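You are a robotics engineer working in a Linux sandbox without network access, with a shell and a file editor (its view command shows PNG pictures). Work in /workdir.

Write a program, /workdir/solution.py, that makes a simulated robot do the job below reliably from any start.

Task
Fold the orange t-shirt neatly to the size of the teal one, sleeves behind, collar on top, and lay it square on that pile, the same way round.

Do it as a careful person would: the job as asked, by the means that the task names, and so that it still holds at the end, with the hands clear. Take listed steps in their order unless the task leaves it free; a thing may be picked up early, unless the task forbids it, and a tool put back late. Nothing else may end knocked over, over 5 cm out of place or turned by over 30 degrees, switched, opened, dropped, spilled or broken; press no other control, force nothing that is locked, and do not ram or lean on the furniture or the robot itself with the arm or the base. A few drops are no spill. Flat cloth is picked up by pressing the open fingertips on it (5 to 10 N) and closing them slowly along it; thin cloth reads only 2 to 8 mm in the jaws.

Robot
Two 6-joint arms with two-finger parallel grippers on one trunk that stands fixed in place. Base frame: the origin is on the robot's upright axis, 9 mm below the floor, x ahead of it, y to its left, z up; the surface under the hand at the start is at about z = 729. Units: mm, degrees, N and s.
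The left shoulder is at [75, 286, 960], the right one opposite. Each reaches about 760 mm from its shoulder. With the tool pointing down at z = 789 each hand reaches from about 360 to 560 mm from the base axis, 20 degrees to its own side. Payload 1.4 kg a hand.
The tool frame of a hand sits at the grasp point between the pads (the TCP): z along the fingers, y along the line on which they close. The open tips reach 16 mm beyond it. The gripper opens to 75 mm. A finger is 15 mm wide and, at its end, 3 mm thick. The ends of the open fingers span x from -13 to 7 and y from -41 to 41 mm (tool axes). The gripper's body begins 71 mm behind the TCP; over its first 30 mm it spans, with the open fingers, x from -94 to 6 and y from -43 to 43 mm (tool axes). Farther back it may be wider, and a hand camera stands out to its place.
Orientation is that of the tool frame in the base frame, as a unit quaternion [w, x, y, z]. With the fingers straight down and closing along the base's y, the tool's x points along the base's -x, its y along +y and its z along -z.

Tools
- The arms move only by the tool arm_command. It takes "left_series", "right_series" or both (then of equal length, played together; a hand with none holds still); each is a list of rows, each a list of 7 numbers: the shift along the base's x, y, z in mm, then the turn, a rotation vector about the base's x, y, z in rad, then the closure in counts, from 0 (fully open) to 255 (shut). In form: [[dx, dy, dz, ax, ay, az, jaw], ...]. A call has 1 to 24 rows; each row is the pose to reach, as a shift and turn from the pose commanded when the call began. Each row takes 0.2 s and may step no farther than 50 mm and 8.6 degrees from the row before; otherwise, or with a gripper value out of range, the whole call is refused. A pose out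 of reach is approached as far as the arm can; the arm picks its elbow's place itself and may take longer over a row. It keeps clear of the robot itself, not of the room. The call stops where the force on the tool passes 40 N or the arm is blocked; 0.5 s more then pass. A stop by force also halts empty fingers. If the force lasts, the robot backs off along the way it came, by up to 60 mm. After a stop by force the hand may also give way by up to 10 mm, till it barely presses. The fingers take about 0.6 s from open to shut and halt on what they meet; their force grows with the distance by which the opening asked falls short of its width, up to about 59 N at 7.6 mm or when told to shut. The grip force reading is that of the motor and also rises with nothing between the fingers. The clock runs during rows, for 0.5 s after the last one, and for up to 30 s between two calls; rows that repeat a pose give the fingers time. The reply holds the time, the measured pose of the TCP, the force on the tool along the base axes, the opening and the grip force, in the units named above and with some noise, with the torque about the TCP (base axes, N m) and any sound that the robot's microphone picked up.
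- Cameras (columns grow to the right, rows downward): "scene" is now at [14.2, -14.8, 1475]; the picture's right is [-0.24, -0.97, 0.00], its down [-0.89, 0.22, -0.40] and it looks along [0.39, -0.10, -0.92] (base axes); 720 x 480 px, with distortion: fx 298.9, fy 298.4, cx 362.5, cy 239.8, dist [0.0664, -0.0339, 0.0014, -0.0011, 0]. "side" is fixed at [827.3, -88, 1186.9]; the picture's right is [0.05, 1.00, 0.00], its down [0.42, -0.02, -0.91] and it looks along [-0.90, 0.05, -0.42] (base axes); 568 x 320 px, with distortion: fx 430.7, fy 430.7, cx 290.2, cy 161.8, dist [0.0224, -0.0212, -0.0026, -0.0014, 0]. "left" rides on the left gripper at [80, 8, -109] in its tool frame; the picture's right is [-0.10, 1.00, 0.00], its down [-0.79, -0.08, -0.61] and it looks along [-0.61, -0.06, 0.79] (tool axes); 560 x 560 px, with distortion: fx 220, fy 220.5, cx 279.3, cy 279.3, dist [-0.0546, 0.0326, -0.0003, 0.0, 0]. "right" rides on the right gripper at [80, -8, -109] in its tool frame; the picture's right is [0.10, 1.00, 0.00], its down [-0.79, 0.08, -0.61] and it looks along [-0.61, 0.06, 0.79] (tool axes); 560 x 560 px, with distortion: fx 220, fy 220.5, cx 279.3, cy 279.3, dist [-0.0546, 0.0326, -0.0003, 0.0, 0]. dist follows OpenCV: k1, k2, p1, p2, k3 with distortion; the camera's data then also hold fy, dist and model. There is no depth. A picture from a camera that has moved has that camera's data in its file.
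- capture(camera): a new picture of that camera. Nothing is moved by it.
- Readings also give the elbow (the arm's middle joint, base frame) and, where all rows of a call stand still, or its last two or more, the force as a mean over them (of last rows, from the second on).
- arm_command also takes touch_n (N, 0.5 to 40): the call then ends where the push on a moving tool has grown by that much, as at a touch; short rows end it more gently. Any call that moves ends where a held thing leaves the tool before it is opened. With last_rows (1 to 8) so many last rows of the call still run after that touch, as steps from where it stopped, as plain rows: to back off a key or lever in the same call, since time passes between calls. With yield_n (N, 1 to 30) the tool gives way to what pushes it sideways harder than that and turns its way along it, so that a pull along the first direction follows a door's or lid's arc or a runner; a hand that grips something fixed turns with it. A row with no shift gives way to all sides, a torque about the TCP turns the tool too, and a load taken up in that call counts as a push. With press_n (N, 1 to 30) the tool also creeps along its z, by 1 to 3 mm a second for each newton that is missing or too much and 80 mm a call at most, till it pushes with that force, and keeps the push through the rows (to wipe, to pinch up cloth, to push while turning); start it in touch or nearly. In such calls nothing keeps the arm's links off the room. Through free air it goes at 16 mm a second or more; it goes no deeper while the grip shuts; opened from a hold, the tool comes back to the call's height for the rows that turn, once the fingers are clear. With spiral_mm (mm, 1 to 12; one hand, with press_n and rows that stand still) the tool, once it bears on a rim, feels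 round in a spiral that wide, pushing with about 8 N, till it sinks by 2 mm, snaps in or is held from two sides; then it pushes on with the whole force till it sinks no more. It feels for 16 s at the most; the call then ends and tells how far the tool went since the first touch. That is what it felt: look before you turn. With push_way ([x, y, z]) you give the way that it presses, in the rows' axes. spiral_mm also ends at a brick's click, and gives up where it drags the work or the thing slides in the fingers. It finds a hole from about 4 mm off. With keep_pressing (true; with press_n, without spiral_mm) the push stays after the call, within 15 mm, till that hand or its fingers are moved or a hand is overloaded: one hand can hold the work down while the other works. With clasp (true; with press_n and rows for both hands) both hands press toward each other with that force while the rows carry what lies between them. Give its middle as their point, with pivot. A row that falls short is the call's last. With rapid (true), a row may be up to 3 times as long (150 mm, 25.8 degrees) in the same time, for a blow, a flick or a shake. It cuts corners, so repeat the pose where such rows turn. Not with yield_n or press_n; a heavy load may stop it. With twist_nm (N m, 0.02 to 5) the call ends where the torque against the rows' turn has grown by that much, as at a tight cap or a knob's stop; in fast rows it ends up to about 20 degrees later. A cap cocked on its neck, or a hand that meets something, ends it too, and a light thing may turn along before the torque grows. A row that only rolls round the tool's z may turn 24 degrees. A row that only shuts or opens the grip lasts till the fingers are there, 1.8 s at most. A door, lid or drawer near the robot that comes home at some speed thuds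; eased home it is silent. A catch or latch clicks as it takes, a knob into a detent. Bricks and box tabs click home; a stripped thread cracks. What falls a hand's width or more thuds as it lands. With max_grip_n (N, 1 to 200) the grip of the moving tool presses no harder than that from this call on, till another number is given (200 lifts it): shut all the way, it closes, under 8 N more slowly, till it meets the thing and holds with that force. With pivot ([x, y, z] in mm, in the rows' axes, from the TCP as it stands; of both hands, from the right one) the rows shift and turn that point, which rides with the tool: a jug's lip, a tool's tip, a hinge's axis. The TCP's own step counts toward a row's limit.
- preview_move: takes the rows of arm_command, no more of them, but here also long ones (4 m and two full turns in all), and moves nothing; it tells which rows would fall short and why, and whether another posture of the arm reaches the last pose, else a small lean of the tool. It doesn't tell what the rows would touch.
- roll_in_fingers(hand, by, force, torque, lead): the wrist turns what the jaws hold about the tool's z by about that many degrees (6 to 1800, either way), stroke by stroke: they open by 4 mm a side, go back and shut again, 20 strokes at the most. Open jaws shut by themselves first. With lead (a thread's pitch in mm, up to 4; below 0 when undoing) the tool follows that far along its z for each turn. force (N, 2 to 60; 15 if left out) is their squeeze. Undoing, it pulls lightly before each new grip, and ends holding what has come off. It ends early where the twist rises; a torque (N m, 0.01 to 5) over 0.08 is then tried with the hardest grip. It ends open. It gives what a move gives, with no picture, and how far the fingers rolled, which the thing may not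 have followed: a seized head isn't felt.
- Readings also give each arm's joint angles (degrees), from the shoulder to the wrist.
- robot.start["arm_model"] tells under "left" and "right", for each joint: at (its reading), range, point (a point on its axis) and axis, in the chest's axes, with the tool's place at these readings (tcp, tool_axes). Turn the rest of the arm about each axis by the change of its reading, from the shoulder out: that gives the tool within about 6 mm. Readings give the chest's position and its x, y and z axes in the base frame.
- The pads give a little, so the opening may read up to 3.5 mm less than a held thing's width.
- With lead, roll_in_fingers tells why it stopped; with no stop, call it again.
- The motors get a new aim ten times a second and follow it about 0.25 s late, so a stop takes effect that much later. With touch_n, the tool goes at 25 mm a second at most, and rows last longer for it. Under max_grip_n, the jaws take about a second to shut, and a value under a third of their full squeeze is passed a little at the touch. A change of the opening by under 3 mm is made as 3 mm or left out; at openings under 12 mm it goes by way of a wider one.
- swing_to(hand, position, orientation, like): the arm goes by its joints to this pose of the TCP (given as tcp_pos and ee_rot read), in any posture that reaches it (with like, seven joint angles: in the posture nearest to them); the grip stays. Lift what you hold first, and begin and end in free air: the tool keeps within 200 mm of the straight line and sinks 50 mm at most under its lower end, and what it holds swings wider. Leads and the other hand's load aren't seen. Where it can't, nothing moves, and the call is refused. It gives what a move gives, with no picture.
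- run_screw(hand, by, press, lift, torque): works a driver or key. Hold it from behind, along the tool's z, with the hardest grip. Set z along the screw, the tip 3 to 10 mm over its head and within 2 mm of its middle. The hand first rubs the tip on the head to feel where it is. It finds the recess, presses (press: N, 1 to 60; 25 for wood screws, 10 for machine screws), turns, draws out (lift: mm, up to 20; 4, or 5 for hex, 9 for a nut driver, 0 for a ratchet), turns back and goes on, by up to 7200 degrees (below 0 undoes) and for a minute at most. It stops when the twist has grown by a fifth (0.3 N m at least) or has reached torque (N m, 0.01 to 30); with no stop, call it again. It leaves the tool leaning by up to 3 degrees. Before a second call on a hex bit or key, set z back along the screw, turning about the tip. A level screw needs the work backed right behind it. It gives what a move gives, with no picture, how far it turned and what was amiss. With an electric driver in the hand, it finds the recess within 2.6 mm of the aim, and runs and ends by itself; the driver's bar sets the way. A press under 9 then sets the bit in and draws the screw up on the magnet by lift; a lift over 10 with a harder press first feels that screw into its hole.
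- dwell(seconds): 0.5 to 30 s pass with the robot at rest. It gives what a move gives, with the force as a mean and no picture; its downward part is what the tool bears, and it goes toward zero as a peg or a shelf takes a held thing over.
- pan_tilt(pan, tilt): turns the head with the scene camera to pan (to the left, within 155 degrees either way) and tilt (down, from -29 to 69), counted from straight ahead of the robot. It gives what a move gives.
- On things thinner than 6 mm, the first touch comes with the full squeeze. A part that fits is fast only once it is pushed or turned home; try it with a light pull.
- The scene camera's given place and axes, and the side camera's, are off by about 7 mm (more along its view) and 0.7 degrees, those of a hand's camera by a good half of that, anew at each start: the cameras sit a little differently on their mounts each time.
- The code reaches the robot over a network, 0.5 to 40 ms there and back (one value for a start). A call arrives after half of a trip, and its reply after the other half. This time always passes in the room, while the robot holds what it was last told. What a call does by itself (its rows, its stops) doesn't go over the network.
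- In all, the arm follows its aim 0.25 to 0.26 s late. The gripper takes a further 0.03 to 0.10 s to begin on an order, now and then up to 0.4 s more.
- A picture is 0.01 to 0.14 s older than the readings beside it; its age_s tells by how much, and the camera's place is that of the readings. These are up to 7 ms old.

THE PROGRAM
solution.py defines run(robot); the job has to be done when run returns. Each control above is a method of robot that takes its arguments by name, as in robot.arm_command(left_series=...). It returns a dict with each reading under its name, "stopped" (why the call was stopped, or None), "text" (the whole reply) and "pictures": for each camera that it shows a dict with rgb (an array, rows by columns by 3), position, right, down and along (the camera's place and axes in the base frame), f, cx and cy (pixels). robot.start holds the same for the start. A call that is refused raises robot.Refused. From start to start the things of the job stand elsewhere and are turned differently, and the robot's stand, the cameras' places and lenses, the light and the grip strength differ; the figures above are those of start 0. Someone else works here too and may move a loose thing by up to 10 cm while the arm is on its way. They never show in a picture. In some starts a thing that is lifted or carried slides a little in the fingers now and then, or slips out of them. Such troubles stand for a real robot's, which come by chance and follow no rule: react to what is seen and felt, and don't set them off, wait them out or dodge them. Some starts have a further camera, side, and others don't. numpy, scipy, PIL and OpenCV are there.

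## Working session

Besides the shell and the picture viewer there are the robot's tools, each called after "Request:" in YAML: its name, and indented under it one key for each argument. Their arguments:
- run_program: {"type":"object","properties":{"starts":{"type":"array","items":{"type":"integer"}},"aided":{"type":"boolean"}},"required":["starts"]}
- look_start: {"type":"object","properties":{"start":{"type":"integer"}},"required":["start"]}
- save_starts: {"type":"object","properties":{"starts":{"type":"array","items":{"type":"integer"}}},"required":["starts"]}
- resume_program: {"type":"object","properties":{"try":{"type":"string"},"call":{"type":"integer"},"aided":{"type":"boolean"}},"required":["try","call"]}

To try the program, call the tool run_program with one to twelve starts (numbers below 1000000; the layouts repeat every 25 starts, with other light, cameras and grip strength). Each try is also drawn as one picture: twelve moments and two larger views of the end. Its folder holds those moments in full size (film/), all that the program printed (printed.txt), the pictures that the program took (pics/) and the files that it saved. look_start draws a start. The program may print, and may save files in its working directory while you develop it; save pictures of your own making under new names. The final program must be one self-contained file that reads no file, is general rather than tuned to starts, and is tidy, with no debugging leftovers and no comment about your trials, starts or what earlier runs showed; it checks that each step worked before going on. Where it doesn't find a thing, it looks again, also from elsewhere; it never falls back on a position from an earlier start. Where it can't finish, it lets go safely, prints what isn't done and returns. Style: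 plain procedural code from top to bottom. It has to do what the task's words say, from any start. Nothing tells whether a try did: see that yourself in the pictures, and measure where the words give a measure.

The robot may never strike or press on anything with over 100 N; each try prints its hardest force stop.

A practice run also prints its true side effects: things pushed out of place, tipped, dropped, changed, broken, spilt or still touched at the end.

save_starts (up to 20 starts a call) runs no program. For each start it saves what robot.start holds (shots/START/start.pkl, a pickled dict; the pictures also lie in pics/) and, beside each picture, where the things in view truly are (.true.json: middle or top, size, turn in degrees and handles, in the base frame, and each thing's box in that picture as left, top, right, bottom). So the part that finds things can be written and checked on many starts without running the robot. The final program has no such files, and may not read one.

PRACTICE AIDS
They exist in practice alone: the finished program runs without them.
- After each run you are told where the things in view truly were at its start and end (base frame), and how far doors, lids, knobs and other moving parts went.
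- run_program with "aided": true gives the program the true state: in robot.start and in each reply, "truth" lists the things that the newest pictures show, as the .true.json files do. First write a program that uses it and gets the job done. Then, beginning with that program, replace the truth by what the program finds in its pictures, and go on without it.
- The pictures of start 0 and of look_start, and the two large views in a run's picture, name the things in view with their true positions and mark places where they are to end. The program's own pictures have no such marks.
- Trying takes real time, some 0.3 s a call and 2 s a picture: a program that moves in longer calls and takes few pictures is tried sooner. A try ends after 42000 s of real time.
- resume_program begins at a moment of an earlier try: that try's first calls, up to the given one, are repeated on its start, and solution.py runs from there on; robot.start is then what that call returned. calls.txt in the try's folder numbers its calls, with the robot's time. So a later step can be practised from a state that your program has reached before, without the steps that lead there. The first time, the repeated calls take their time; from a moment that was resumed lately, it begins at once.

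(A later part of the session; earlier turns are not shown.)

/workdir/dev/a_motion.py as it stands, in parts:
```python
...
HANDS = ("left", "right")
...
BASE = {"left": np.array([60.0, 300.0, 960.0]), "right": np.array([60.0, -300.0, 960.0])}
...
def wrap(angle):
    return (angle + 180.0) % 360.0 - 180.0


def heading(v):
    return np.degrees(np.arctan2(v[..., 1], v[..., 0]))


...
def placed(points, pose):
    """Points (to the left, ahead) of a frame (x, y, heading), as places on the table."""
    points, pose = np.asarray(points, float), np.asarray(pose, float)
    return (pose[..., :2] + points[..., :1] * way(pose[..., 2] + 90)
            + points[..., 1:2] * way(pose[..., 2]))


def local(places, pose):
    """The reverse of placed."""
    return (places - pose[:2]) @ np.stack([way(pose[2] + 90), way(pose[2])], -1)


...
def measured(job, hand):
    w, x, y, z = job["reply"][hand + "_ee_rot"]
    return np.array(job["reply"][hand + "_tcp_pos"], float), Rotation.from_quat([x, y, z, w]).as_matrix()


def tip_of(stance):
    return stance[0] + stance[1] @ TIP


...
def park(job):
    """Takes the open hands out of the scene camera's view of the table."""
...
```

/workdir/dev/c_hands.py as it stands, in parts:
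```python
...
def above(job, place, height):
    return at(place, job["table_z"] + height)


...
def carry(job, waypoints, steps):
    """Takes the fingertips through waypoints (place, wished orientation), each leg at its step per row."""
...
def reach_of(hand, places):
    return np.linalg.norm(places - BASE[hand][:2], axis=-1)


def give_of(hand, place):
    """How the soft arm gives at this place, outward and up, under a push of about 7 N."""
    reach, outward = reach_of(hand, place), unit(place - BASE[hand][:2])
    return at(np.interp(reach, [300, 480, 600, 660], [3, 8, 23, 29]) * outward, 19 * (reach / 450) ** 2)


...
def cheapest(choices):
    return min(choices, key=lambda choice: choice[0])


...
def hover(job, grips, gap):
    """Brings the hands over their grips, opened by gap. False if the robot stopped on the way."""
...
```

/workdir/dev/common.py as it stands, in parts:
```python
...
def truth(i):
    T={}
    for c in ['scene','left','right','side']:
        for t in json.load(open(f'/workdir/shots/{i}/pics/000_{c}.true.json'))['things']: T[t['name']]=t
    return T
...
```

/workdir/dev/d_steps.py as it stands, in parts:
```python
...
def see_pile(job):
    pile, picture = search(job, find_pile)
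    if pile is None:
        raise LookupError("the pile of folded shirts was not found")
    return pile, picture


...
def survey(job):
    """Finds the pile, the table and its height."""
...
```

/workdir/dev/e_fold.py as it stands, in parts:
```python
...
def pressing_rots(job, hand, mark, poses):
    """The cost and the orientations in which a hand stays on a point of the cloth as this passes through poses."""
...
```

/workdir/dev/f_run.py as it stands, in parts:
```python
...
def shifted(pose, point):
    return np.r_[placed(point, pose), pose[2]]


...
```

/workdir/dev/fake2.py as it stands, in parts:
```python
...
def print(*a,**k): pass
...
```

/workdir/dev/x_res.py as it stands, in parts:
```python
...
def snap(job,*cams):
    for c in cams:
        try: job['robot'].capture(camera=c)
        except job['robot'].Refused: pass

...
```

```bash
cd /workdir/dev && cat e_fold.py; cat x_res.py x_p3.py; cat build.sh
```

```text
# ---------------------------------------------------------------- folding the sides
# The shirt hangs by the corners of its hem and its top is laid down. One hand, the keeper, holds on to its corner;
# the other takes the shoulder on that side. Laid face down by these two, that side falls over the back.
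# A lay with the hands in the same order as before turns the shirt over; so it is laid until that brings the back up.
# In both lays the first of the hands is on the pose's left; side is 1 if that one is the keeper, else -1.

COLLAR_LAY = [(130, 490), (55, 420), (-50, 380), (-150, 330), (-240, 272), (-310, 220)]
SIDE_LAY = [(420, 405), (70, 50), (35, 18), (0, 12)]
SIDE_SPAN = 372.0  # from the hem's corner to the grip on the shoulder
SHOULDER_GRIP = 99.0  # from the middle line
KEEPER_REST = np.array([185.0, -300.0, 130.0])
FRONT, UNCLEAR, BACK = 1, 0, -1  # which face of the shirt is up


def arc(start, end, rise):
    """A route over which an edge is turned from one point (u, v) to another."""
    turns = np.linspace(0, np.pi, 7)[1:]
    return np.c_[start + np.outer(1 - np.cos(turns), np.subtract(end, start)) / 2, 14 + rise * over(np.sin(turns)) ** 1.6]


def turn_over(job, grips, pose, routes, onward):
    """Carries an edge over and lets go of it while moving onward, which uncurls it. False if it was lost before."""
    rots = {hand: rot for hand, (_, rot) in grips.items()}
    done = follow(job, pose, routes, rots, [28] * len(routes["left"]))
    if done:
        set_gap(job, HANDS, 24)
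        follow(job, pose, {hand: route[-1] + onward + np.outer([0, 40], UP) for hand, route in routes.items()}, rots, [15, 25])
    let_go(job, HANDS, 24)
    return done


def plan_lays(job):
    """For each order of the hands and each keeper: the cost and the best pose of the collar's lay, and of the side's."""
    if job["plans"]:
        return job["plans"]
    collar_lays, side_lays = {}, {}
    top = np.r_[every([-170, -60, 60, 170], [0, -120]), every([-120, 0, 120], [70, -200])]
    body = np.r_[every([-225, -120, -15, 90, 190], [5, 100, 190, 280]), [(-165, 350), (-90, 320)]]
    askew_to_camera = over(abs((LAY_POSES[:, :2] * way(LAY_POSES[:, 2] + 90)).sum(-1)), 40)
    top_cost = 4 * ground_cost(job, top) + 1.5 * askew_to_camera
    for side in (1, -1):
        body_cost = 6 * ground_cost(job, body * [side, 1]) + 2 * over(
            50, outside_box(placed((-side * 150, 410), LAY_POSES), job["pile"], PILE_SIZE))
        for hands in itertools.permutations(HANDS):
            keeper, other = hands[::side]
            cost = (top_cost + 0.7 * route_cost(side_by_side(hands, SHIRT_WIDTH, COLLAR_LAY))
                    + 2 * route_cost({keeper: [KEEPER_REST * [side, 1, 1]], other: [(side * SHOULDER_GRIP, -50)]}))
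            collar_lays[hands, keeper] = cost.min(), LAY_POSES[cost.argmin()]
            cost = (body_cost + route_cost(side_by_side(hands, SIDE_SPAN, SIDE_LAY[::3]))
                    + 2 * route_cost({keeper: [(side * 160, 270)], other: [(-side * 155, 330)]}))
            side_lays[hands, keeper] = cost.min(), LAY_POSES[cost.argmin()]
    job["plans"] = collar_lays, side_lays
    return job["plans"]


def choose_side_lay(job, hands, keeper, face):
    """After this lay of the collar: the cost, the hands' order and the pose of the side's lay, and the face then up.

    The cloth lies smoothest after a second lay, with fresh grips, away from the robot.
    """
    choices = []
    for order, next_face, penalty in ((hands, -face, 130), (hands[::-1], face, 80)):
        cost, pose = plan_lays(job)[1][order, keeper]
        choices.append((cost + penalty * (next_face == BACK) + 60 * (order == HANDS), order, pose, next_face))
    return cheapest(choices)


def choose_collar_lay(job, wished):
    """The cost, the hands' order (as wished, if that goes well), the keeper and the pose of the collar's lay."""
    return cheapest((cost + 2 * over(cost, 250) + choose_side_lay(job, hands, keeper, FRONT)[0] + 150 * (hands != wished),
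                     hands, keeper, pose) for (hands, keeper), (cost, pose) in plan_lays(job)[0].items())


def lay_collar(job, grips, span):
    """Lays the shirt's top down. Gives the hands' order, the keeper, the pose and the face that is up; or None."""
    wished = tuple(grips)
    for attempt in range(2):
        _, hands, keeper, pose = choose_collar_lay(job, wished)
        upright = turned_grips(grips, hands, pose)
        splayed = {hand: turned(at(way(pose[2]), 0), tilt) @ upright[hand] for hand, tilt in zip(hands, (-25, 25))}
        if not (follow(job, pose, side_by_side(hands, span, COLLAR_LAY[:1]), upright, [45])
                and follow(job, pose, side_by_side(hands, span, COLLAR_LAY[1:]), splayed, [35, 40, 40, 40, 35])):
            set_down(job)
            return None
        outline, picture = see_shirt(job)
        neck, width, misfit = find_neck(outline, pose)
        mark = collar_mark(picture, neck, job["table_z"] + 6)
        print("PLAN collar %.0f w%.0f m%.2f" % (misfit, width, mark), np.r_[placed([0, -100], neck), neck[2]], local(neck[:2], pose), pose, keeper)
        if misfit < 60 and 72 < width < 116 and not 0.4 < mark < 0.5:
            return hands, keeper, pose, FRONT if mark > 0.45 else BACK
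        if attempt > 0 and misfit < 105:
            return hands, keeper, pose, UNCLEAR
        carry(job, {hand: [(above(job, tip_of(job["aim"][hand]), 490), upright[hand])] for hand in HANDS}, [55])
        wished = hands[::-1] if mark < 0.4 else hands
    lay_open(job, grips, span)
    return None


def shoulder_spot(job, outline, neck, side):
    """The place on the shoulder where its side is to fold, and the heading to close along."""
    u = side * SHOULDER_GRIP
    return placed([u, np.clip(edge_along(outline, neck, u, True), -55, -10) - bite(job) - 4], neck), neck[2] + 90


def take_shoulder(job, hand, side, pose):
    """Pinches the shoulder of the top that was laid at this pose. Gives the grip, or None."""
    for _ in range(4):
        outline, _ = see_shirt(job)
        neck, width, cost = find_neck(outline, pose)
        print("PLAN neck %.0f w%.0f" % (cost, width), np.r_[placed([0, -100], neck), neck[2]], local(neck[:2], pose))
        cost, grips = choose_grips(job, {hand: shoulder_spot(job, outline, neck, side)}, 2.0)
        if cost < OUT_OF_REACH and pinch(job, grips, 42):
            return grips[hand]
    return None


def lay_side(job, grips, hands, side, pose):
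    """Lifts the shirt by hem corner and shoulder, lays it flat and turns that corner in. False if a hand lost it."""
    apart = over(SIDE_SPAN - 20, np.linalg.norm(grips["left"][0] - grips["right"][0])) / 2
    raised = {hand: [(above(job, place + [0, SIDE[hand] * min(apart, out)], max(height, height_of(job, hand))), rot)
                     for out, height in ((0, 60), (30, 190), (50, 330))] for hand, (place, rot) in grips.items()}
    rots, corner = turned_grips(grips, hands, pose), np.array([side * SIDE_SPAN / 2, 0])
    done = (carry(job, raised, [35, 55, 55])
            and follow(job, pose, side_by_side(hands, SIDE_SPAN, SIDE_LAY[:1]), rots, [45])
            and follow(job, pose, side_by_side(hands, SIDE_SPAN, SIDE_LAY[1:]), rots, [65, 30, 20])
            and follow(job, pose, {hands[::side][0]: arc(corner, corner + [-side * 2, 98], 48)}, rots, [25] * 6))
    if done:
        let_go(job, HANDS, 34)
    else:
        set_down(job)
    return done


def measure_half_folded(outline, side, pose):
    """Of the shirt as the side's lay leaves it: the neck's pose, or None; how far from the middle line the fold runs."""
    expected = np.r_[placed([-side * 230, 90], pose), pose[2] - side * 95]
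    neck, _, misfit = find_neck(outline, expected, NECK_MARKS[side * NECK_MARKS[:, 0] > -70])
    corner = outline[np.argmax(local(outline, neck) @ [side, -1])]
    neck[2] = heading(neck[:2] - corner + side * SHIRT_WIDTH / 2 * way(neck[2] + 90))
    fold = -(side * sides_at(outline, neck, [-70, -130, -190, -370])).min(1)
    print("PLAN S1 %.0f" % misfit, np.r_[placed([side * 60, -210], neck), neck[2]], fold, local(corner, neck))
    return (neck if misfit < 60 and local(corner, neck)[1] < 45 - SHIRT_LENGTH else None), fold


def take_open_side(job, hands, side, pose):
    """Pinches the hem's corner and the shoulder on the side that lies open. Gives the grips, or None."""
    keeper, other = hands[::side]
    for _ in range(3):
        outline, _ = see_shirt(job)
        neck, _ = measure_half_folded(outline, side, pose)
        if neck is None:
            break
        inward = neck[2] - side * 45
        corner = farthest(outline, inward + 180) + (bite(job) + 8) * way(inward)
        cost, grips = choose_grips(job, {keeper: (corner, inward), other: shoulder_spot(job, outline, neck, side)}, 1.0)
        if cost < OUT_OF_REACH and pinch(job, grips, 42):
            return grips
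    return None


def fold_first_side(job, grips, hands, keeper, pose, face):
    """Lays the shirt face down with one side over its back. Gives the hands' order, the side and the pose; or None."""
    side = 1 if hands[0] == keeper else -1
    rest, rots = KEEPER_REST * [side, 1, 1], turned_grips(grips, hands, pose)
    let_go(job, [OTHER[keeper]])
    shoulder = follow(job, pose, {keeper: [rest]}, rots, [40]) and take_shoulder(job, OTHER[keeper], side, pose)
    if not shoulder:
        set_down(job)
        return None
    grips = {keeper: (placed(rest, pose), rots[keeper]), OTHER[keeper]: shoulder}
    _, order, pose, face = choose_side_lay(job, hands, keeper, face)
    hands, side, flap_on_top = order, 1 if order[0] == keeper else -1, order == hands
    for lays in range(1, 6):
        if not grips or not lay_side(job, grips, hands, side, pose):
            break
        outline, picture = see_shirt(job)
        neck, fold = measure_half_folded(outline, side, pose)
        if neck is not None:
            print("PLAN face", face, collar_mark(picture, neck, job["table_z"] + 6))
            if collar_mark(picture, neck, job["table_z"] + 6) > (0.6 if face == BACK else 0.45):
                face = FRONT
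            elif face == BACK and flap_on_top and (76 if lays < 3 else 68) < fold[:3].mean() < 106:
                return hands, side, pose
        face, flap_on_top = BACK if face == FRONT else FRONT, True
        grips = lays < 5 and take_open_side(job, hands, side, pose)
        job["down"] = None if grips else pose[2]
    return None


def fold_second_side(job, hands, side, pose):
    """Turns the other sleeve and side over the back. Gives the heading of the collar, or None."""
    keeper, other = hands[::side]
    for _ in range(3):
        outline, _ = see_shirt(job)
        neck, first_fold = measure_half_folded(outline, side, pose)
        if neck is None:
            break
        points = local(outline, neck) * [side, 1]
        tip, corner = (points[np.argmax(points @ outward)] for outward in ([1, 0.45], [1, -1]))
        starts = {other: tip - bite(job) * np.array([1.4, 0.8]), keeper: corner - bite(job) * np.array([1.4, -1.0])}
        folds = {other: np.clip(195 - first_fold[:3].mean(), 92, 116), keeper: np.clip(189 - first_fold[3], 94, 114)}
        cost, grips = choose_grips(job, {hand: (placed(start * [side, 1], neck), neck[2] + 90)
                                         for hand, start in starts.items()}, 0.3)
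        if cost < OUT_OF_REACH and pinch(job, grips, 42):
            routes = {hand: arc((u, v), (2 * folds[hand] - u, v), 0.85 * (u - folds[hand])) * [side, 1, 1]
                      for hand, (u, v) in starts.items()}
            return neck[2] if turn_over(job, grips, neck, routes, [-side * 45, 0, 8]) else None
    return None


# ---------------------------------------------------------------- folding in half

HALF_SPAN = 120.0
HALF_LINE = -234.0  # the grips on the shoulders are mirrored in this line
HALF_FOLD = np.array([(0.04, 52), (0.16, 112), (0.34, 147), (0.56, 140), (0.79, 91), (0.95, 43), (1, 30)])  # share, height
STRIP_MARKS = [(0, -85), (0, -335)]  # where the strip is pressed to slide it
STRIP_MIDDLE, FOLDED_MIDDLE = (0, -210), (0, -345)


def measure_strip(outline, collar):
    """The pose of the strip's collar end, in line with the middles of both its ends; None if it is no neat strip."""
    lengthwise = heading(np.linalg.eigh(np.cov(outline.T))[1][:, 1])
    pose = np.r_[outline.mean(0), collar + wrap(2 * (lengthwise - collar)) / 2]
    levels = np.array([-395.0, -370, -345, -110, -85, -60])
    for _ in range(3):
        pose[:2] = placed([0, local(outline, pose)[:, 1].max()], pose)
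        slope, offset = np.polyfit(levels, sides_at(outline, pose, levels).mean(1), 1)
        pose = np.r_[placed([offset, 0], pose), pose[2] + np.degrees(np.arctan(slope))]
    width, length = np.ptp(local(outline, pose), axis=0)
    print("PLAN strip %.0f %.0f" % (width, length), np.r_[placed([0, -210], pose), pose[2]], np.ptp(sides_at(outline, pose, np.arange(-60, -401, -40)), axis=1))
    waist = np.ptp(sides_at(outline, pose, [-140, -200, -260]), axis=1).mean()
    return pose if waist > 148 and width < 210 and abs(length - SHIRT_LENGTH) < 35 else None


def between(start, goal, share, pivot=(0.0, 0.0)):
    """The pose part of the way to the goal, if the point pivot of the frame goes straight."""
    angle = start[..., 2] + share * wrap(goal[..., 2] - start[..., 2])
    middle = (1 - share) * placed(pivot, start) + share * placed(pivot, goal)
    origin = placed(np.negative(pivot), np.concatenate([middle, angle[..., None]], -1))
    return np.concatenate([origin, angle[..., None]], -1)


def pressing_rots(job, hand, mark, poses):
    """The cost and the orientations in which a hand stays on a point of the cloth as this passes through poses."""
    places = placed(mark, poses)
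    turns = np.round((poses[:, 2] - poses[0, 2]) / 5).astype(int)
    order = np.array([np.roll(np.arange(len(GRIP_ROTS)).reshape(-1, 72), -turn, 1) for turn in turns])
    costs = np.array([pressing_cost(job, hand, place)[picks] for place, picks in zip(places, order)])
    total = costs.min(1).mean(0) + 0.1 * abs(wrap(2 * (GRIP_YAWS[:72] - poses[0, 2])))
    yaw = total.argmin()
    return total[yaw], [GRIP_ROTS[picks[cost[:, yaw].argmin(), yaw]] for picks, cost in zip(order, costs)]


def slide(job, marks, poses, height=8, push=0.3):
    """Presses open fingertips on points of a folded shirt and slides it, as it lies, through the poses."""
    waypoints = {}
    for hand, mark in marks.items():
        places, rots = placed(mark, poses), pressing_rots(job, hand, mark, poses)[1]
        ground = ground_at(job, places[0])
        waypoints[hand] = ([(above(job, places[0], ground + height + 32), rots[0])]
                           + [(above(job, place, ground + height) - push * give_of(hand, place), rot)
                              for place, rot in zip(places, rots)]
                           + [(above(job, places[-1], ground + rise), rots[-1]) for rise in (6, 40, 130)])
    grips = {hand: (points[0][0][:2], points[0][1]) for hand, points in waypoints.items()}
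    if hover(job, grips, 75) and carry(job, waypoints, [40, 10] + [15] * (len(poses) - 1) + [1 + 3 * push, 18, 50]):
        park(job)
    else:
        let_go(job, marks, 75)


def plan_half_fold(job, strip):
    """The best pose of the strip for carrying its collar away from the robot, and where the hands press to slide it."""
    marks = dict(zip(HANDS, sorted(STRIP_MARKS, key=lambda mark: -heading(placed(mark, strip)))))
    footprint = every([-95, 0, 95], np.linspace(0, -440, 5))
    berth, _, side = plan_draw(job)
    cost = (route_cost(side_by_side(HANDS[::-1], HALF_SPAN, [(-38, 0), (-425, 30), (-470, 30)]), 116)
            + 0.5 * route_cost({hand: [(*mark, 0)] for hand, mark in marks.items()}, 140)
            + 0.5 * abs(wrap(LAY_POSES[:, 2] - 180)) + 10 * over(abs(wrap(LAY_POSES[:, 2] - strip[2])), 125)
            + 0.15 * np.linalg.norm(placed(FOLDED_MIDDLE, LAY_POSES) - placed(BESIDE_PILE * [side, 1], berth), axis=-1)
            + sum(8 * over(15, free_room(job, placed((u, 0), LAY_POSES))) for u in (-70, 70)))
    for share, weight in ((0.25, 2), (0.5, 2), (0.75, 2), (1, 6)):
        cost += weight * ground_cost(job, footprint, between(strip, LAY_POSES, share, STRIP_MIDDLE))
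    return LAY_POSES[cost.argmin()], marks


def fold_in_half(job, collar):
    """Slides the strip to where both hands have room and folds it in half. Gives the collar's new heading, or None."""
    for attempt in range(6):
        outline, _ = see_shirt(job, 12)
        strip = measure_strip(outline, collar)
        if strip is None:
            break
        starts = {hand: (u, np.clip(edge_along(outline, strip, u, True), -25, -10) - bite(job) - 3)
                  for hand, u in zip(HANDS, (-HALF_SPAN / 2, HALF_SPAN / 2))}
        cost, grips = choose_grips(job, {hand: (placed(start, strip), strip[2]) for hand, start in starts.items()}, 1.0)
        outer_finger_lower = turned(at(way(strip[2] + 90), 0), 5)
        if attempt == 0 or cost > OUT_OF_REACH:
            goal, marks = plan_half_fold(job, strip)
            poses = np.array([between(strip, goal, share, STRIP_MIDDLE) for share in np.linspace(0, 1, 8)])
            slide(job, marks, poses)
            collar = poses[4, 2]
        elif pinch(job, {hand: (place, outer_finger_lower @ rot) for hand, (place, rot) in grips.items()}, 44):
            routes = {hand: np.array([(u, v + 2 * share * (HALF_LINE - v), height) for share, height in HALF_FOLD])
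                      for hand, (u, v) in starts.items()}
            return strip[2] + 180 if turn_over(job, grips, strip, routes, [0, -48, -6]) else None
    return None

def resume(robot):
    job = {"robot": robot, "reply": robot.start, "adrift": set(HANDS), "head": (0,60), "keepers": [], "misses": 0, "plans": None, "down": None}
    job.update({k:np.array(v) if isinstance(v,list) else v for k,v in SAVED.items()})
    job["aim"] = {hand: (*measured(job, hand), 0 if robot.start[hand+'_grip_width']<15 else 32) for hand in HANDS}
    print('None', job["table_z"], job["pile"], job["table"], job["camera_fix"])
    return job

def snap(job,*cams):
    for c in cams:
        try: job['robot'].capture(camera=c)
        except job['robot'].Refused: pass

def closeup(job,pose,name,hand='right',height=PILE_HEIGHT+15):
    target=above(job,pose[:2],height); best=[]
    for up,off in itertools.product((290,250,220),(0,40,80)):
        eye=target+up*UP+at(off*unit(np.array([430,BASE[hand][1]])-pose[:2]),0)
        pos=eye-GRIP_ROTS@np.array([80,SIDE[hand]*8,-109.])
        c=strain(job,hand,pos+GRIP_ROTS@TIP,GRIP_ROTS)+abs(GRIP_LEANS+25)+abs(250-up)/6+off/3+.1*abs(wrap(GRIP_YAWS-heading(pose[:2]-BASE[hand][:2])))+5*over(GRIP_LEANS,-5)
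        best.append((c.min(),pos[c.argmin()],GRIP_ROTS[c.argmin()]))
    best=cheapest(best)
    travel(job,{hand:(best[1],best[2],75)}); snap(job,hand); print('CLOSE',name,pose,height); park(job)
    print('TRUTH',{k:{a:b for a,b in t.items() if a not in('name','box')} for k,t in job['robot'].truth.items() if 'shirt' in k})

def seq(job,*n,cams=('scene',)):
    for c in cams: snap(job,c); print('SEQ',*n)


def run(robot):
    job = {"robot": robot, "reply": robot.start, "adrift": set(), "camera_fix": np.zeros(6), "head": None,
           "table_z": 729.0, "pile": None, "down": None, "keepers": [], "plans": None, "misses": 0}
    job["aim"] = {hand: (*measured(job, hand), 75) for hand in HANDS}
    park(job); survey(job); make_room(job)
    berth=plan_draw(job)[0]; slide_pile(job,berth,(20,20,10)); push_home(job); print('PLAN push end',job['pile'],pose_miss(job['pile'],job['home']))
#!/bin/bash
cd /workdir/dev; cat [a-f]_*.py "$@" dbg.py > ../solution.py; python3 -c "import sys; sys.path.insert(0,'/workdir'); sys.dont_write_bytecode=True; import solution"
```

```bash
cd /workdir/dev && cat pm.py; cat dbg.py; ls ../runs | tail -40; python3 pm.py 070 | head -80
```

```text
"""pm.py RUN: pile moves"""
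exec(open('S.py').read())
I=lambda v:','.join('%d'%round(x) for x in v)
for j in runs(sys.argv[1]):
    L=open(j['dir']+'/log.txt').read().split('\n'); S={}; out=[]; goal=None
    for l in L:
        if l.startswith('PILE MOVED'):
            v=nums(l); k=l.split()[3]; S.setdefault(k+'0',np.r_[v[:2],v[6]+90]); S[k]=np.r_[v[3:5],v[7]+90]
        if l.startswith(('PLAN pile','PLAN push','PLAN top')):
            v=nums(l)
            if goal is not None: out.append('e'+I(pose_miss(v[:3],goal))+(' s%d'%np.linalg.norm((pose_miss(S['teal'],S['blue'])-pose_miss(S['teal0'],S['blue0']))[:2]) if len(S)==4 else ''))
            goal=v[3:6] if 'pile' in l else resting_pose({'home':j['pile']}) if 'push' in l else None
            if 'top' not in l and 'end' not in l: out.append('| %s %s c%d'%(l[5:9],I(pose_miss(goal,v[:3])),v[6]))
        if '!!' in l or 'Error' in l: out.append(l[:4]+l[l.find('!!'):][:70])
    print(j['n'],*out,'=>',*['%s %.0f/%.0f'%(k,np.linalg.norm((S[k]-S[k+'0'])[:2]),(S[k]-S[k+'0'])[2]) for k in('teal','blue') if k in S])

import time as _time
class _Spy:
    def __init__(s,r): s.r=r; s.start=r.start; s.Refused=r.Refused; s.truth={t['name']:t for t in r.start.get('truth') or []}; s.n=0
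    def __getattr__(s,name):
        def call(**k):
            t=_time.time(); s.n+=1; r=getattr(s.r,name)(**k)
            for x in r.get('truth') or []:
                o=s.truth.get(x['name']); s.truth[x['name']]=x
                if o and 'folded' in x['name'] and np.linalg.norm(np.subtract(o['centre'],x['centre']))>3: print('PILE MOVED',x['name'],o['centre'],x['centre'],o['yaw'],x['yaw'])
            if name=='capture':
                o=s.truth.get('orange t-shirt'); print('#%d capture'%s.n,k['camera'],(o['own_corners'],o['neck'],o['lies_open'],o['top_z']) if o else '')
            elif 'left_tcp_pos' in r:
                hs=[h for h in HANDS if h+'_series' in k or k.get('hand')==h]
                extra=[l[:230] for l in r['text'].split('\n') if not l.startswith(('left_','right_','chest','head','clock','left joints','right joints','stops so far'))]
                print('#%d t%.1f %s n%d'%(s.n,r['clock'],name[:5],len(k.get(hs[0]+'_series',[])) if hs else 0),*['| %s %s F%s w%.1f'%(h[0],np.round(r[h+'_tcp_pos']).astype(int),np.round(r[h+'_wrist_force']).astype(int),r[h+'_grip_width']) for h in hs],*(['!!']+extra if extra else []))
            return r
        return call
def _wrap(name,show):
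    f=globals()[name]
    def g(*a,**k):
        if show is None: print('>>',name)
        r=f(*a,**k)
        if show: print('<<',name,show(a,r))
        return r
    globals()[name]=g
for _n in ['take_off_pile','draw_nearer','set_down','lay_open','lay_side','fold_first_side','fold_second_side','fold_in_half','slide','draw_onto_pile','pat_down','push_home','make_room']:
    if _n in globals(): _wrap(_n,None)
_wrap('pinch',lambda a,r:' '.join(['%s %s yaw%.0f lean%.0f'%(h[0],p.round(),heading(R[:,1])-90,np.degrees(np.arcsin(-R[2,0]))) for h,(p,R) in a[1].items()]+[str(r)]))
_wrap('lift_taut',lambda a,r:r and round(r))
_wrap('lower_grips',lambda a,r:'HEM' if r[1] else 'low%d'%len(r[0]) if r[0] else 'None'); _wrap('corner_grips',lambda a,r:bool(r)); _wrap('fold_and_stack',lambda a,r:r)
_wrap('survey',lambda a,r:'\nSURVEY %s %s %s %s'%tuple(a[0][k] for k in('table_z','pile','table','camera_fix')))
_wrap('lay_collar',lambda a,r:r)
_wrap('lies_neatly',lambda a,r:(closeup(a[0],a[0]['pile'],'T','left' if a[0]['pile'][1]>0 else 'right'),r)[1])
_run=run
def run(robot):
    import sys, traceback
    np.set_printoptions(precision=2,suppress=True,linewidth=200)
    out=sys.stdout; sys.stdout=open('log.txt','w',buffering=1)
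    try: _run(_Spy(robot))
    except Exception:
        traceback.print_exc(file=sys.stdout); print(traceback.format_exc()[-200:],file=out)
    finally: sys.stdout.close(); sys.stdout=out
068_start366
068_start369
068_start388
068_start391
068_start394
068_start395
069_start344
069_start366
069_start369
069_start391
069_start394
069_start395
070_start400
070_start401
070_start403
070_start406
070_start408
070_start411
070_start412
070_start413
070_start416
070_start420
070_start421
070_start423
071_start387
071_start391
071_start394
071_start395
071_start412
071_start416
071_start419
071_start420
072_start391
072_start394
072_start395
072_start408
072_start412
072_start416
072_start419
072_start420
400 =>
401 | pile 15,106,0 c0 e4,-3,4 s1 | push 2,-74,-3 c0 e4,7,0 s5 | push -4,-7,0 c0 e4,2,0 s6 => teal 33/0 blue 39/3
403 =>
406 =>
408 | pile 15,186,0 c32 e-4,4,-2 s0 | push -2,-162,2 c31 e0,5,3 s7 => teal 35/3 blue 42/3
411 =>
412 | pile -238,-31,0 c0 #61 !! right hand out of reach, approached as far as the arm can: row 1 (r #72 !! right hand out of reach, approached as far as the arm can: row 6 (r #124!! right hand out of reach, approached as far as the arm can: row 2 (r e-8,-2,-1 s2 | pile 246,30,1 c0 e-244,-34,-1 s2 | pile 244,30,1 c0 e-243,-34,-1 s2 | pile 244,29,1 c0 #177!! right hand out of reach, approached as far as the arm can: row 3 (r e-226,-25,-2 s2 | push 228,20,2 c36 e1,0,-2 s10 => teal 9/-2 blue 19/1
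413 | pile 7,149,0 c1 e3,-2,-2 s0 | push -8,-117,3 c14 e-18,18,12 s6 | push 21,-14,-12 c9 e-9,7,15 s8 => teal 33/13 blue 41/9
416 #79 !! right hand out of reach, approached as far as the arm can: row 5 (r #161!! left hand out of reach, approached as far as the arm can: row 1 (ro #175!! right hand out of reach, approached as far as the arm can: row 1 (r #182!! right hand out of reach, approached as far as the arm can: row 2 (r =>
420 | pile 301,110,0 c11 e-4,11,4 s4 | pile -274,-341,-4 c6 => teal 185/-1 blue 185/-1
421 =>
423 =>
```

```bash
cd /workdir/dev && python3 pm.py 071 | head -70; python3 pm.py 072 | head -90
```

```text
387 | pile -250,115,0 c0 e3,-7,0 s0 | pile 249,-106,-1 c0 e-1,9,0 s1 => teal 9/0 blue 9/0
391 | pile -139,-130,0 c60 e76,19,9 s6 | pile -72,-31,-9 c7 #46 !! stopped in row 20 (right hand): the force on the tool passed its li e50,30,6 s4 | pile -47,-35,-6 c8 e-6,3,-4 s3 | pile 143,-42,3 c3 e-2,13,4 s2 | push -10,147,-4 c0 e3,1,-3 s10 => teal 4/-2 blue 9/2
394 | pile 327,126,0 c65 e-75,-40,-24 s5 | pile 84,6,24 c22 #48 !! stopped in row 18 (left hand): the force on the tool passed its lim e-70,-12,-19 s6 | pile 70,-11,19 c18 e-71,8,-20 s5 | pile -340,-191,20 c25 #60 !! stopped in row 21 (left hand): the force on the tool passed its lim e239,287,-14 s6 | pile -299,-223,14 c25 #67 !! stopped in row 21 (left hand): the force on the tool passed its lim e206,282,-13 s6 | pile -265,-226,13 c30 e68,58,-6 s1 | push -57,109,6 c9 e29,-5,8 s3 => teal 30/7 blue 28/9
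395 | pile -210,-141,0 c102 e209,145,1 s1 | pile -206,-150,-1 c110 e68,5,11 s15 | pile -65,-18,-11 c23 e-3,-1,0 s16 | pile 213,-57,0 c6 e-5,11,2 s15 | push -2,189,-2 c1 e-16,-12,-4 s12 => teal 21/-5 blue 14/-4
412 | pile -250,114,0 c0 e-1,-6,1 s1 | pile 253,-104,-1 c0 e1,8,2 s2 => teal 8/1 blue 8/2
416 | pile -139,-132,0 c62 e142,136,2 s1 | pile -137,-140,-2 c62 e62,21,-3 s6 | pile -63,-18,3 c8 e44,7,-5 s14 | pile 91,-44,5 c4 e-1,10,6 s11 | push -13,150,-6 c0 e2,-1,-5 s13 => teal 1/-4 blue 14/2
419 | pile 327,124,0 c68 e-79,-39,-27 s5 | pile 88,-2,27 c19 e-57,-19,-28 s3 | pile 59,-10,28 c18 e-50,11,-26 s5 | pile -399,-176,27 c14 e4,24,2 s3 | pile -3,-24,-2 c1 e3,12,5 s4 | push -20,187,-5 c8 e-6,-12,2 s13 => teal 14/1 blue 27/1
420 | pile -209,-143,0 c106 e209,143,0 | pile -209,-144,0 c106 #47 !! stopped in row 23 (right hand): the force on the tool passed its li e208,148,2 s0 | pile -203,-155,-2 c116 e211,158,9 s3 | pile 34,-213,-9 c35 e0,215,9 s2 | pile 33,-213,-9 c36 e-3,218,7 s3 | pile 32,-215,-7 c44 e4,90,7 s4 | push -17,109,-7 c0 e14,-3,7 s5 => teal 15/7 blue 11/7
391 | pile 0,-50,0 c-42 e-2,41,0 s1 | pile 0,-50,0 c-69 e-1,44,0 s1 | pile 0,-50,0 c-81 e-2,50,3 s1 | pile 0,-50,0 c-80 e1,50,1 s2 | pile 0,-50,0 c-80 e1,41,-4 s0 | pile 0,-50,0 c-103 e-1,46,1 s0 => teal 27/0 blue 27/0
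394 | pile 0,-50,0 c-68 e-2,54,-2 s1 | pile 0,-50,0 c-60 e-5,53,-3 s4 | pile 0,-50,0 c-41 e-3,50,-3 s3 | pile 0,-50,0 c-39 e0,48,-1 s3 | pile 0,-50,0 c-41 e-1,50,-3 s5 | pile 0,-50,0 c-41 e-2,50,-3 s6 => teal 16/-14 blue 10/-13
395 | pile 0,-50,0 c-130 e5,23,4 s4 | pile -81,-50,-3 c-83 e6,38,4 s4 | pile 0,-50,0 c-56 e-3,46,-1 s4 | pile 0,-50,0 c-62 e-2,50,0 s5 | pile 0,-50,0 c-60 e-2,48,-5 s6 | pile 0,-50,0 c-64 e-1,52,1 s3 | pile 0,-50,0 c-58 e-2,50,0 s3 | pile 0,-50,0 c-57 e-1,48,-2 s5 | push 85,35,1 c630 e-84,-36,-1 s5 => teal 92/-2 blue 87/4
408 | pile 16,196,0 c-245 e-11,-25,2 s0 | push 15,-145,-2 c1 e-8,6,1 s5 => teal 33/1 blue 37/3
412 | pile -82,37,0 c-159 e10,-7,2 s1 | pile -190,81,-4 c-237 #46 !! stopped in row 7 (right hand): the force on the tool passed its lim e184,-94,4 s1 | pile -82,35,-1 c-156 e13,-12,5 s3 | pile -82,33,-6 c-154 e10,-7,4 s1 | pile -46,22,-5 c-151 e9,-11,6 s2 | pile 82,-28,-2 c-152 e-7,8,3 s1 | pile 82,-30,-4 c-151 e-10,8,0 s0 | pile 47,-22,0 c-151 e-10,9,1 s0 | pile 46,-25,-1 c-152 e-7,9,1 s1 | pile 34,-25,-3 c-118 e-7,13,0 s0 => teal 6/-1 blue 6/-1
416 | pile 0,-50,0 c-38 e-2,35,0 s0 | pile 0,-50,0 c-76 e-7,37,5 s3 | pile 0,-50,0 c-109 e-6,39,1 s4 | pile 0,-50,0 c-130 e-1,12,-1 s3 | pile 26,-74,-9 c-160 e-8,11,-1 s2 | pile 14,-30,7 c-79 e-10,14,-3 s1 | push 2,155,-1 c0 e5,-3,3 s5 => teal 7/4 blue 12/5
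419 | pile 0,-50,0 c-67 e3,50,-3 s2 | pile 0,-50,0 c-73 e-4,55,-2 s4 | pile 0,-50,0 c-60 e-5,51,-6 s5 | pile 0,-50,0 c-55 e4,46,-1 s8 | pile 0,-50,0 c-67 e2,48,0 s8 | pile 0,-50,0 c-72 e-2,55,-2 s7 => teal 7/-14 blue 7/-14
420 | pile 0,-50,0 c-129 e4,25,3 s2 | pile -81,-50,-2 c-80 e11,45,7 s5 | pile 0,-50,0 c-32 e1,46,1 s5 | pile 0,-50,0 c-39 e1,46,-1 s8 | pile 0,-50,0 c-56 e-1,48,-2 s3 | pile 0,-50,0 c-59 e-2,49,0 s3 | pile 0,-50,0 c-60 e-3,55,-3 s2 | pile 0,-50,0 c-40 e1,48,-1 s1 | push 71,34,-1 c570 e-72,-33,1 s1 => teal 79/1 blue 78/1
```

```bash
cd /workdir/dev && cat > x_p4.py <<'EOF'

def run(robot):
    import os,re
    job = {"robot": robot, "reply": robot.start, "adrift": set(), "camera_fix": np.zeros(6), "head": None,
           "table_z": 729.0, "pile": None, "down": None, "keepers": [], "plans": None, "misses": 0}
    job["aim"] = {hand: (*measured(job, hand), 75) for hand in HANDS}
    park(job); survey(job)
    true=lambda: np.array([t for k,t in robot.truth.items() if 'teal' in k][0]['centre'][:2])
    for push in (1.0,1.5,2.0,2.5,3.0):
        pile=job['pile']=see_pile(job)[0]; t0=true()
        poses=np.array([shifted(pile,(0,-30*k)) for k in range(8)]); mark=(0,-10)
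        _,hand=cheapest((pressing_rots(job,h,mark,poses)[0],h) for h in HANDS)
        places,rots=placed(mark,poses),pressing_rots(job,hand,mark,poses)[1]
        print('X push',push,hand,'reach %.0f'%reach_of(hand,places[0]),'yaw-arm %.0f'%wrap(heading(rots[0][:,1])-90-heading(places[0]-BASE[hand][:2])),'lean',[int(round(np.degrees(np.arcsin(-R[2,0])))) for R in rots[::3]],'cost %.0f'%_)
        hover(job,{hand:(places[0],rots[0])},75)
        carry(job,{hand:[(above(job,places[0],75),rots[0]),(above(job,places[0],55),rots[0])]},[40,10]); f0=np.array(job['reply'][hand+'_wrist_force'])
        for k,(place,rot) in enumerate(zip(places,rots)):
            ok=carry(job,{hand:[(above(job,place,39)-push*give_of(hand,place),rot)]},[10 if k==0 else 15])
            snap(job,'scene'); tip=tip_of(measured(job,hand)); F=np.array(job['reply'][hand+'_wrist_force'])
            moved=local(true(),np.r_[t0,pile[2]]); got=local(tip[:2],pile)-mark
            print('X  ',-30*k,'tip',got.round(),'%.0f'%(tip[2]-job['table_z']),'pile',moved.round(),'F',local(F[:2],np.r_[0,0,pile[2]]).round(),F[2].round(),'lean %.0f'%np.degrees(np.arcsin(-measured(job,hand)[1][2,0])),'' if ok else 'STOP')
            if not ok or moved[1]-got[1]>40: break
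        carry(job,{hand:[(above(job,place,h),rot) for h in (48,82,170)]},[6,18,50]); park(job); snap(job,'scene')
        moved=local(true(),np.r_[t0,pile[2]]); print('X   end',moved.round())
        if moved[1]<-80: break
EOF
./build.sh x_res.py x_p4.py
```

```text
(no output)
```

Request:
run_program:
  starts: [391,394,395,416,419,420]
  aided: true

```text
start 391: the program ran to its end; ended at 58 s after 60 calls; force stops 0; side effects: guest pile was pushed out of place; picture: runs/073_start391/film.png
truly, at the start (base frame, mm): orange t-shirt middle [381.0, 139.0, 746.0], its own corners (two of the hem, then the upper outer ends) [[349.0, 122.0, 718.0], [396.0, 119.0, 718.0], [451.0, 79.0, 717.0], [338.0, 224.0, 717.0]], the middle of its top edge [433.0, 179.0, 718.0], 21% lying open
truly, at the end (base frame, mm): orange t-shirt middle [381.0, 139.0, 746.0], its own corners (two of the hem, then the upper outer ends) [[349.0, 122.0, 718.0], [396.0, 119.0, 718.0], [451.0, 79.0, 717.0], [338.0, 224.0, 717.0]], the middle of its top edge [433.0, 179.0, 718.0], 21% lying open

start 394: the program ran to its end; ended at 59 s after 57 calls; force stops 0; side effects: guest pile was pushed out of place; picture: runs/073_start394/film.png
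truly, at the start (base frame, mm): orange t-shirt middle [437.0, 367.0, 744.0], its own corners (two of the hem, then the upper outer ends) [[419.0, 335.0, 715.0], [460.0, 359.0, 715.0], [527.0, 356.0, 715.0], [354.0, 415.0, 715.0]], the middle of its top edge [458.0, 429.0, 715.0], 21% lying open
truly, at the end (base frame, mm): orange t-shirt middle [437.0, 367.0, 744.0], its own corners (two of the hem, then the upper outer ends) [[419.0, 335.0, 715.0], [460.0, 359.0, 715.0], [527.0, 356.0, 715.0], [354.0, 415.0, 715.0]], the middle of its top edge [458.0, 429.0, 715.0], 21% lying open

start 395: the program ran to its end; ended at 58 s after 60 calls; force stops 0; side effects: guest pile was pushed out of place; picture: runs/073_start395/film.png
truly, at the start (base frame, mm): orange t-shirt middle [311.0, 167.0, 756.0], its own corners (two of the hem, then the upper outer ends) [[299.0, 132.0, 727.0], [335.0, 162.0, 727.0], [403.0, 169.0, 727.0], [222.0, 201.0, 727.0]], the middle of its top edge [322.0, 231.0, 727.0], 21% lying open; folded teal t-shirt middle [661.0, 78.0, 757.0], turned -55.0 degrees; folded blue t-shirt middle [657.0, 78.0, 736.0], turned -58.0 degrees
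truly, at the end (base frame, mm): orange t-shirt middle [311.0, 167.0, 756.0], its own corners (two of the hem, then the upper outer ends) [[299.0, 132.0, 727.0], [335.0, 162.0, 727.0], [403.0, 169.0, 727.0], [222.0, 201.0, 727.0]], the middle of its top edge [322.0, 231.0, 727.0], 21% lying open

start 416: the program ran to its end; ended at 59 s after 60 calls; force stops 0; side effects: guest pile was pushed out of place; picture: runs/073_start416/film.png
truly, at the start (base frame, mm): orange t-shirt middle [381.0, 139.0, 756.0], its own corners (two of the hem, then the upper outer ends) [[349.0, 122.0, 728.0], [396.0, 119.0, 728.0], [451.0, 79.0, 727.0], [338.0, 224.0, 727.0]], the middle of its top edge [433.0, 179.0, 728.0], 21% lying open
truly, at the end (base frame, mm): orange t-shirt middle [381.0, 139.0, 756.0], its own corners (two of the hem, then the upper outer ends) [[349.0, 122.0, 728.0], [396.0, 119.0, 728.0], [451.0, 79.0, 727.0], [338.0, 224.0, 727.0]], the middle of its top edge [433.0, 179.0, 728.0], 21% lying open

start 419: the program ran to its end; ended at 59 s after 57 calls; force stops 0; side effects: guest pile was pushed out of place; picture: runs/073_start419/film.png
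truly, at the start (base frame, mm): orange t-shirt middle [437.0, 367.0, 741.0], its own corners (two of the hem, then the upper outer ends) [[419.0, 335.0, 712.0], [460.0, 359.0, 712.0], [527.0, 356.0, 712.0], [354.0, 415.0, 712.0]], the middle of its top edge [458.0, 429.0, 712.0], 21% lying open
truly, at the end (base frame, mm): orange t-shirt middle [437.0, 367.0, 741.0], its own corners (two of the hem, then the upper outer ends) [[419.0, 335.0, 712.0], [460.0, 359.0, 712.0], [527.0, 356.0, 712.0], [354.0, 415.0, 712.0]], the middle of its top edge [458.0, 429.0, 712.0], 21% lying open

start 420: the program ran to its end; ended at 59 s after 61 calls; force stops 0; side effects: guest pile was pushed out of place; picture: runs/073_start420/film.png
truly, at the start (base frame, mm): orange t-shirt middle [311.0, 167.0, 741.0], its own corners (two of the hem, then the upper outer ends) [[299.0, 132.0, 712.0], [335.0, 162.0, 712.0], [403.0, 169.0, 712.0], [222.0, 201.0, 712.0]], the middle of its top edge [322.0, 231.0, 712.0], 21% lying open; folded teal t-shirt middle [661.0, 78.0, 742.0], turned -55.0 degrees; folded blue t-shirt middle [657.0, 78.0, 721.0], turned -58.0 degrees
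truly, at the end (base frame, mm): orange t-shirt middle [311.0, 167.0, 741.0], its own corners (two of the hem, then the upper outer ends) [[299.0, 132.0, 712.0], [335.0, 162.0, 712.0], [403.0, 169.0, 712.0], [222.0, 201.0, 712.0]], the middle of its top edge [322.0, 231.0, 712.0], 21% lying open
```

```bash
cd /workdir && for s in 391 394 420; do echo == $s; grep '^X\|Error' runs/073_start$s/log.txt; done; for s in 395 416 419; do echo == $s; grep '^X push\|^X   end' runs/073_start$s/log.txt; done
```

```text
== 391
X push 1.0 right reach 673 yaw-arm -4 lean [45, 25, 5] cost 14
X   0 tip [1. 5.] 51 pile [0. 0.] F [-0. -7.] 7.0 lean 51 
X   -30 tip [ -3. -17.] 51 pile [-1. -1.] F [0. 6.] 4.0 lean 50 
X   -60 tip [ -3. -45.] 48 pile [ -0. -22.] F [-1. -7.] 5.0 lean 39 
X   -90 tip [ -3. -64.] 48 pile [  0. -41.] F [ 1. 11.] 3.0 lean 36 
X   -120 tip [ -3. -91.] 46 pile [ -1. -68.] F [0. 5.] 4.0 lean 30 
X   -150 tip [  -4. -129.] 43 pile [   0. -109.] F [-1. -3.] 6.0 lean 18 
X   -180 tip [  -2. -151.] 41 pile [   0. -129.] F [1. 8.] 6.0 lean 13 
X   -210 tip [  -2. -182.] 40 pile [   1. -159.] F [0. 2.] 6.0 lean 8 
X   end [   1. -181.]
== 394
X push 1.0 left reach 658 yaw-arm 23 lean [45, 30, 20] cost 23
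X   0 tip [-2.  3.] 48 pile [0. 0.] F [ 7. -7.] 7.0 lean 45 
X   -30 tip [ -4. -21.] 48 pile [0. 0.] F [-5.  4.] 5.0 lean 48 
X   -60 tip [ -2. -43.] 47 pile [ 1. -4.] F [ 3. -0.] 6.0 lean 44 
X   -90 tip [ -0. -65.] 47 pile [  6. -26.] F [-7.  6.] 5.0 lean 39 
X   -120 tip [  1. -95.] 45 pile [  8. -56.] F [ 6. -1.] 6.0 lean 34 
X   -150 tip [   1. -127.] 44 pile [ 10. -86.] F [ 5. -1.] 5.0 lean 28 
X   end [  15. -100.]
== 420
X push 1.0 left reach 631 yaw-arm 31 lean [40, 30, 20] cost 22
X   0 tip [ 0. -3.] 48 pile [0. 0.] F [-3. -1.] 9.0 lean 45 
X   -30 tip [ -1. -12.] 50 pile [ 2. -5.] F [2. 1.] 5.0 lean 44 
X   -60 tip [ -0. -35.] 49 pile [  3. -27.] F [-4.  6.] 5.0 lean 44 
X   -90 tip [  1. -64.] 48 pile [  4. -55.] F [1. 4.] 6.0 lean 39 
X   -120 tip [  1. -96.] 47 pile [  5. -86.] F [3. 1.] 6.0 lean 32 
X   -150 tip [   1. -124.] 46 pile [   5. -114.] F [9. 0.] 7.0 lean 27 
X   -180 tip [  -1. -152.] 46 pile [   3. -140.] F [-5.  5.] 7.0 lean 27 
X   -210 tip [  -0. -186.] 45 pile [   4. -173.] F [ 9. -1.] 9.0 lean 22 
X   end [   3. -186.]
== 395
X push 1.0 left reach 629 yaw-arm 26 lean [40, 30, 20] cost 23
X   end [   6. -189.]
== 416
X push 1.0 right reach 674 yaw-arm -4 lean [45, 25, 5] cost 15
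X   end [  -0. -173.]
== 419
X push 1.0 left reach 660 yaw-arm 23 lean [45, 30, 20] cost 24
X   end [  10. -100.]
```

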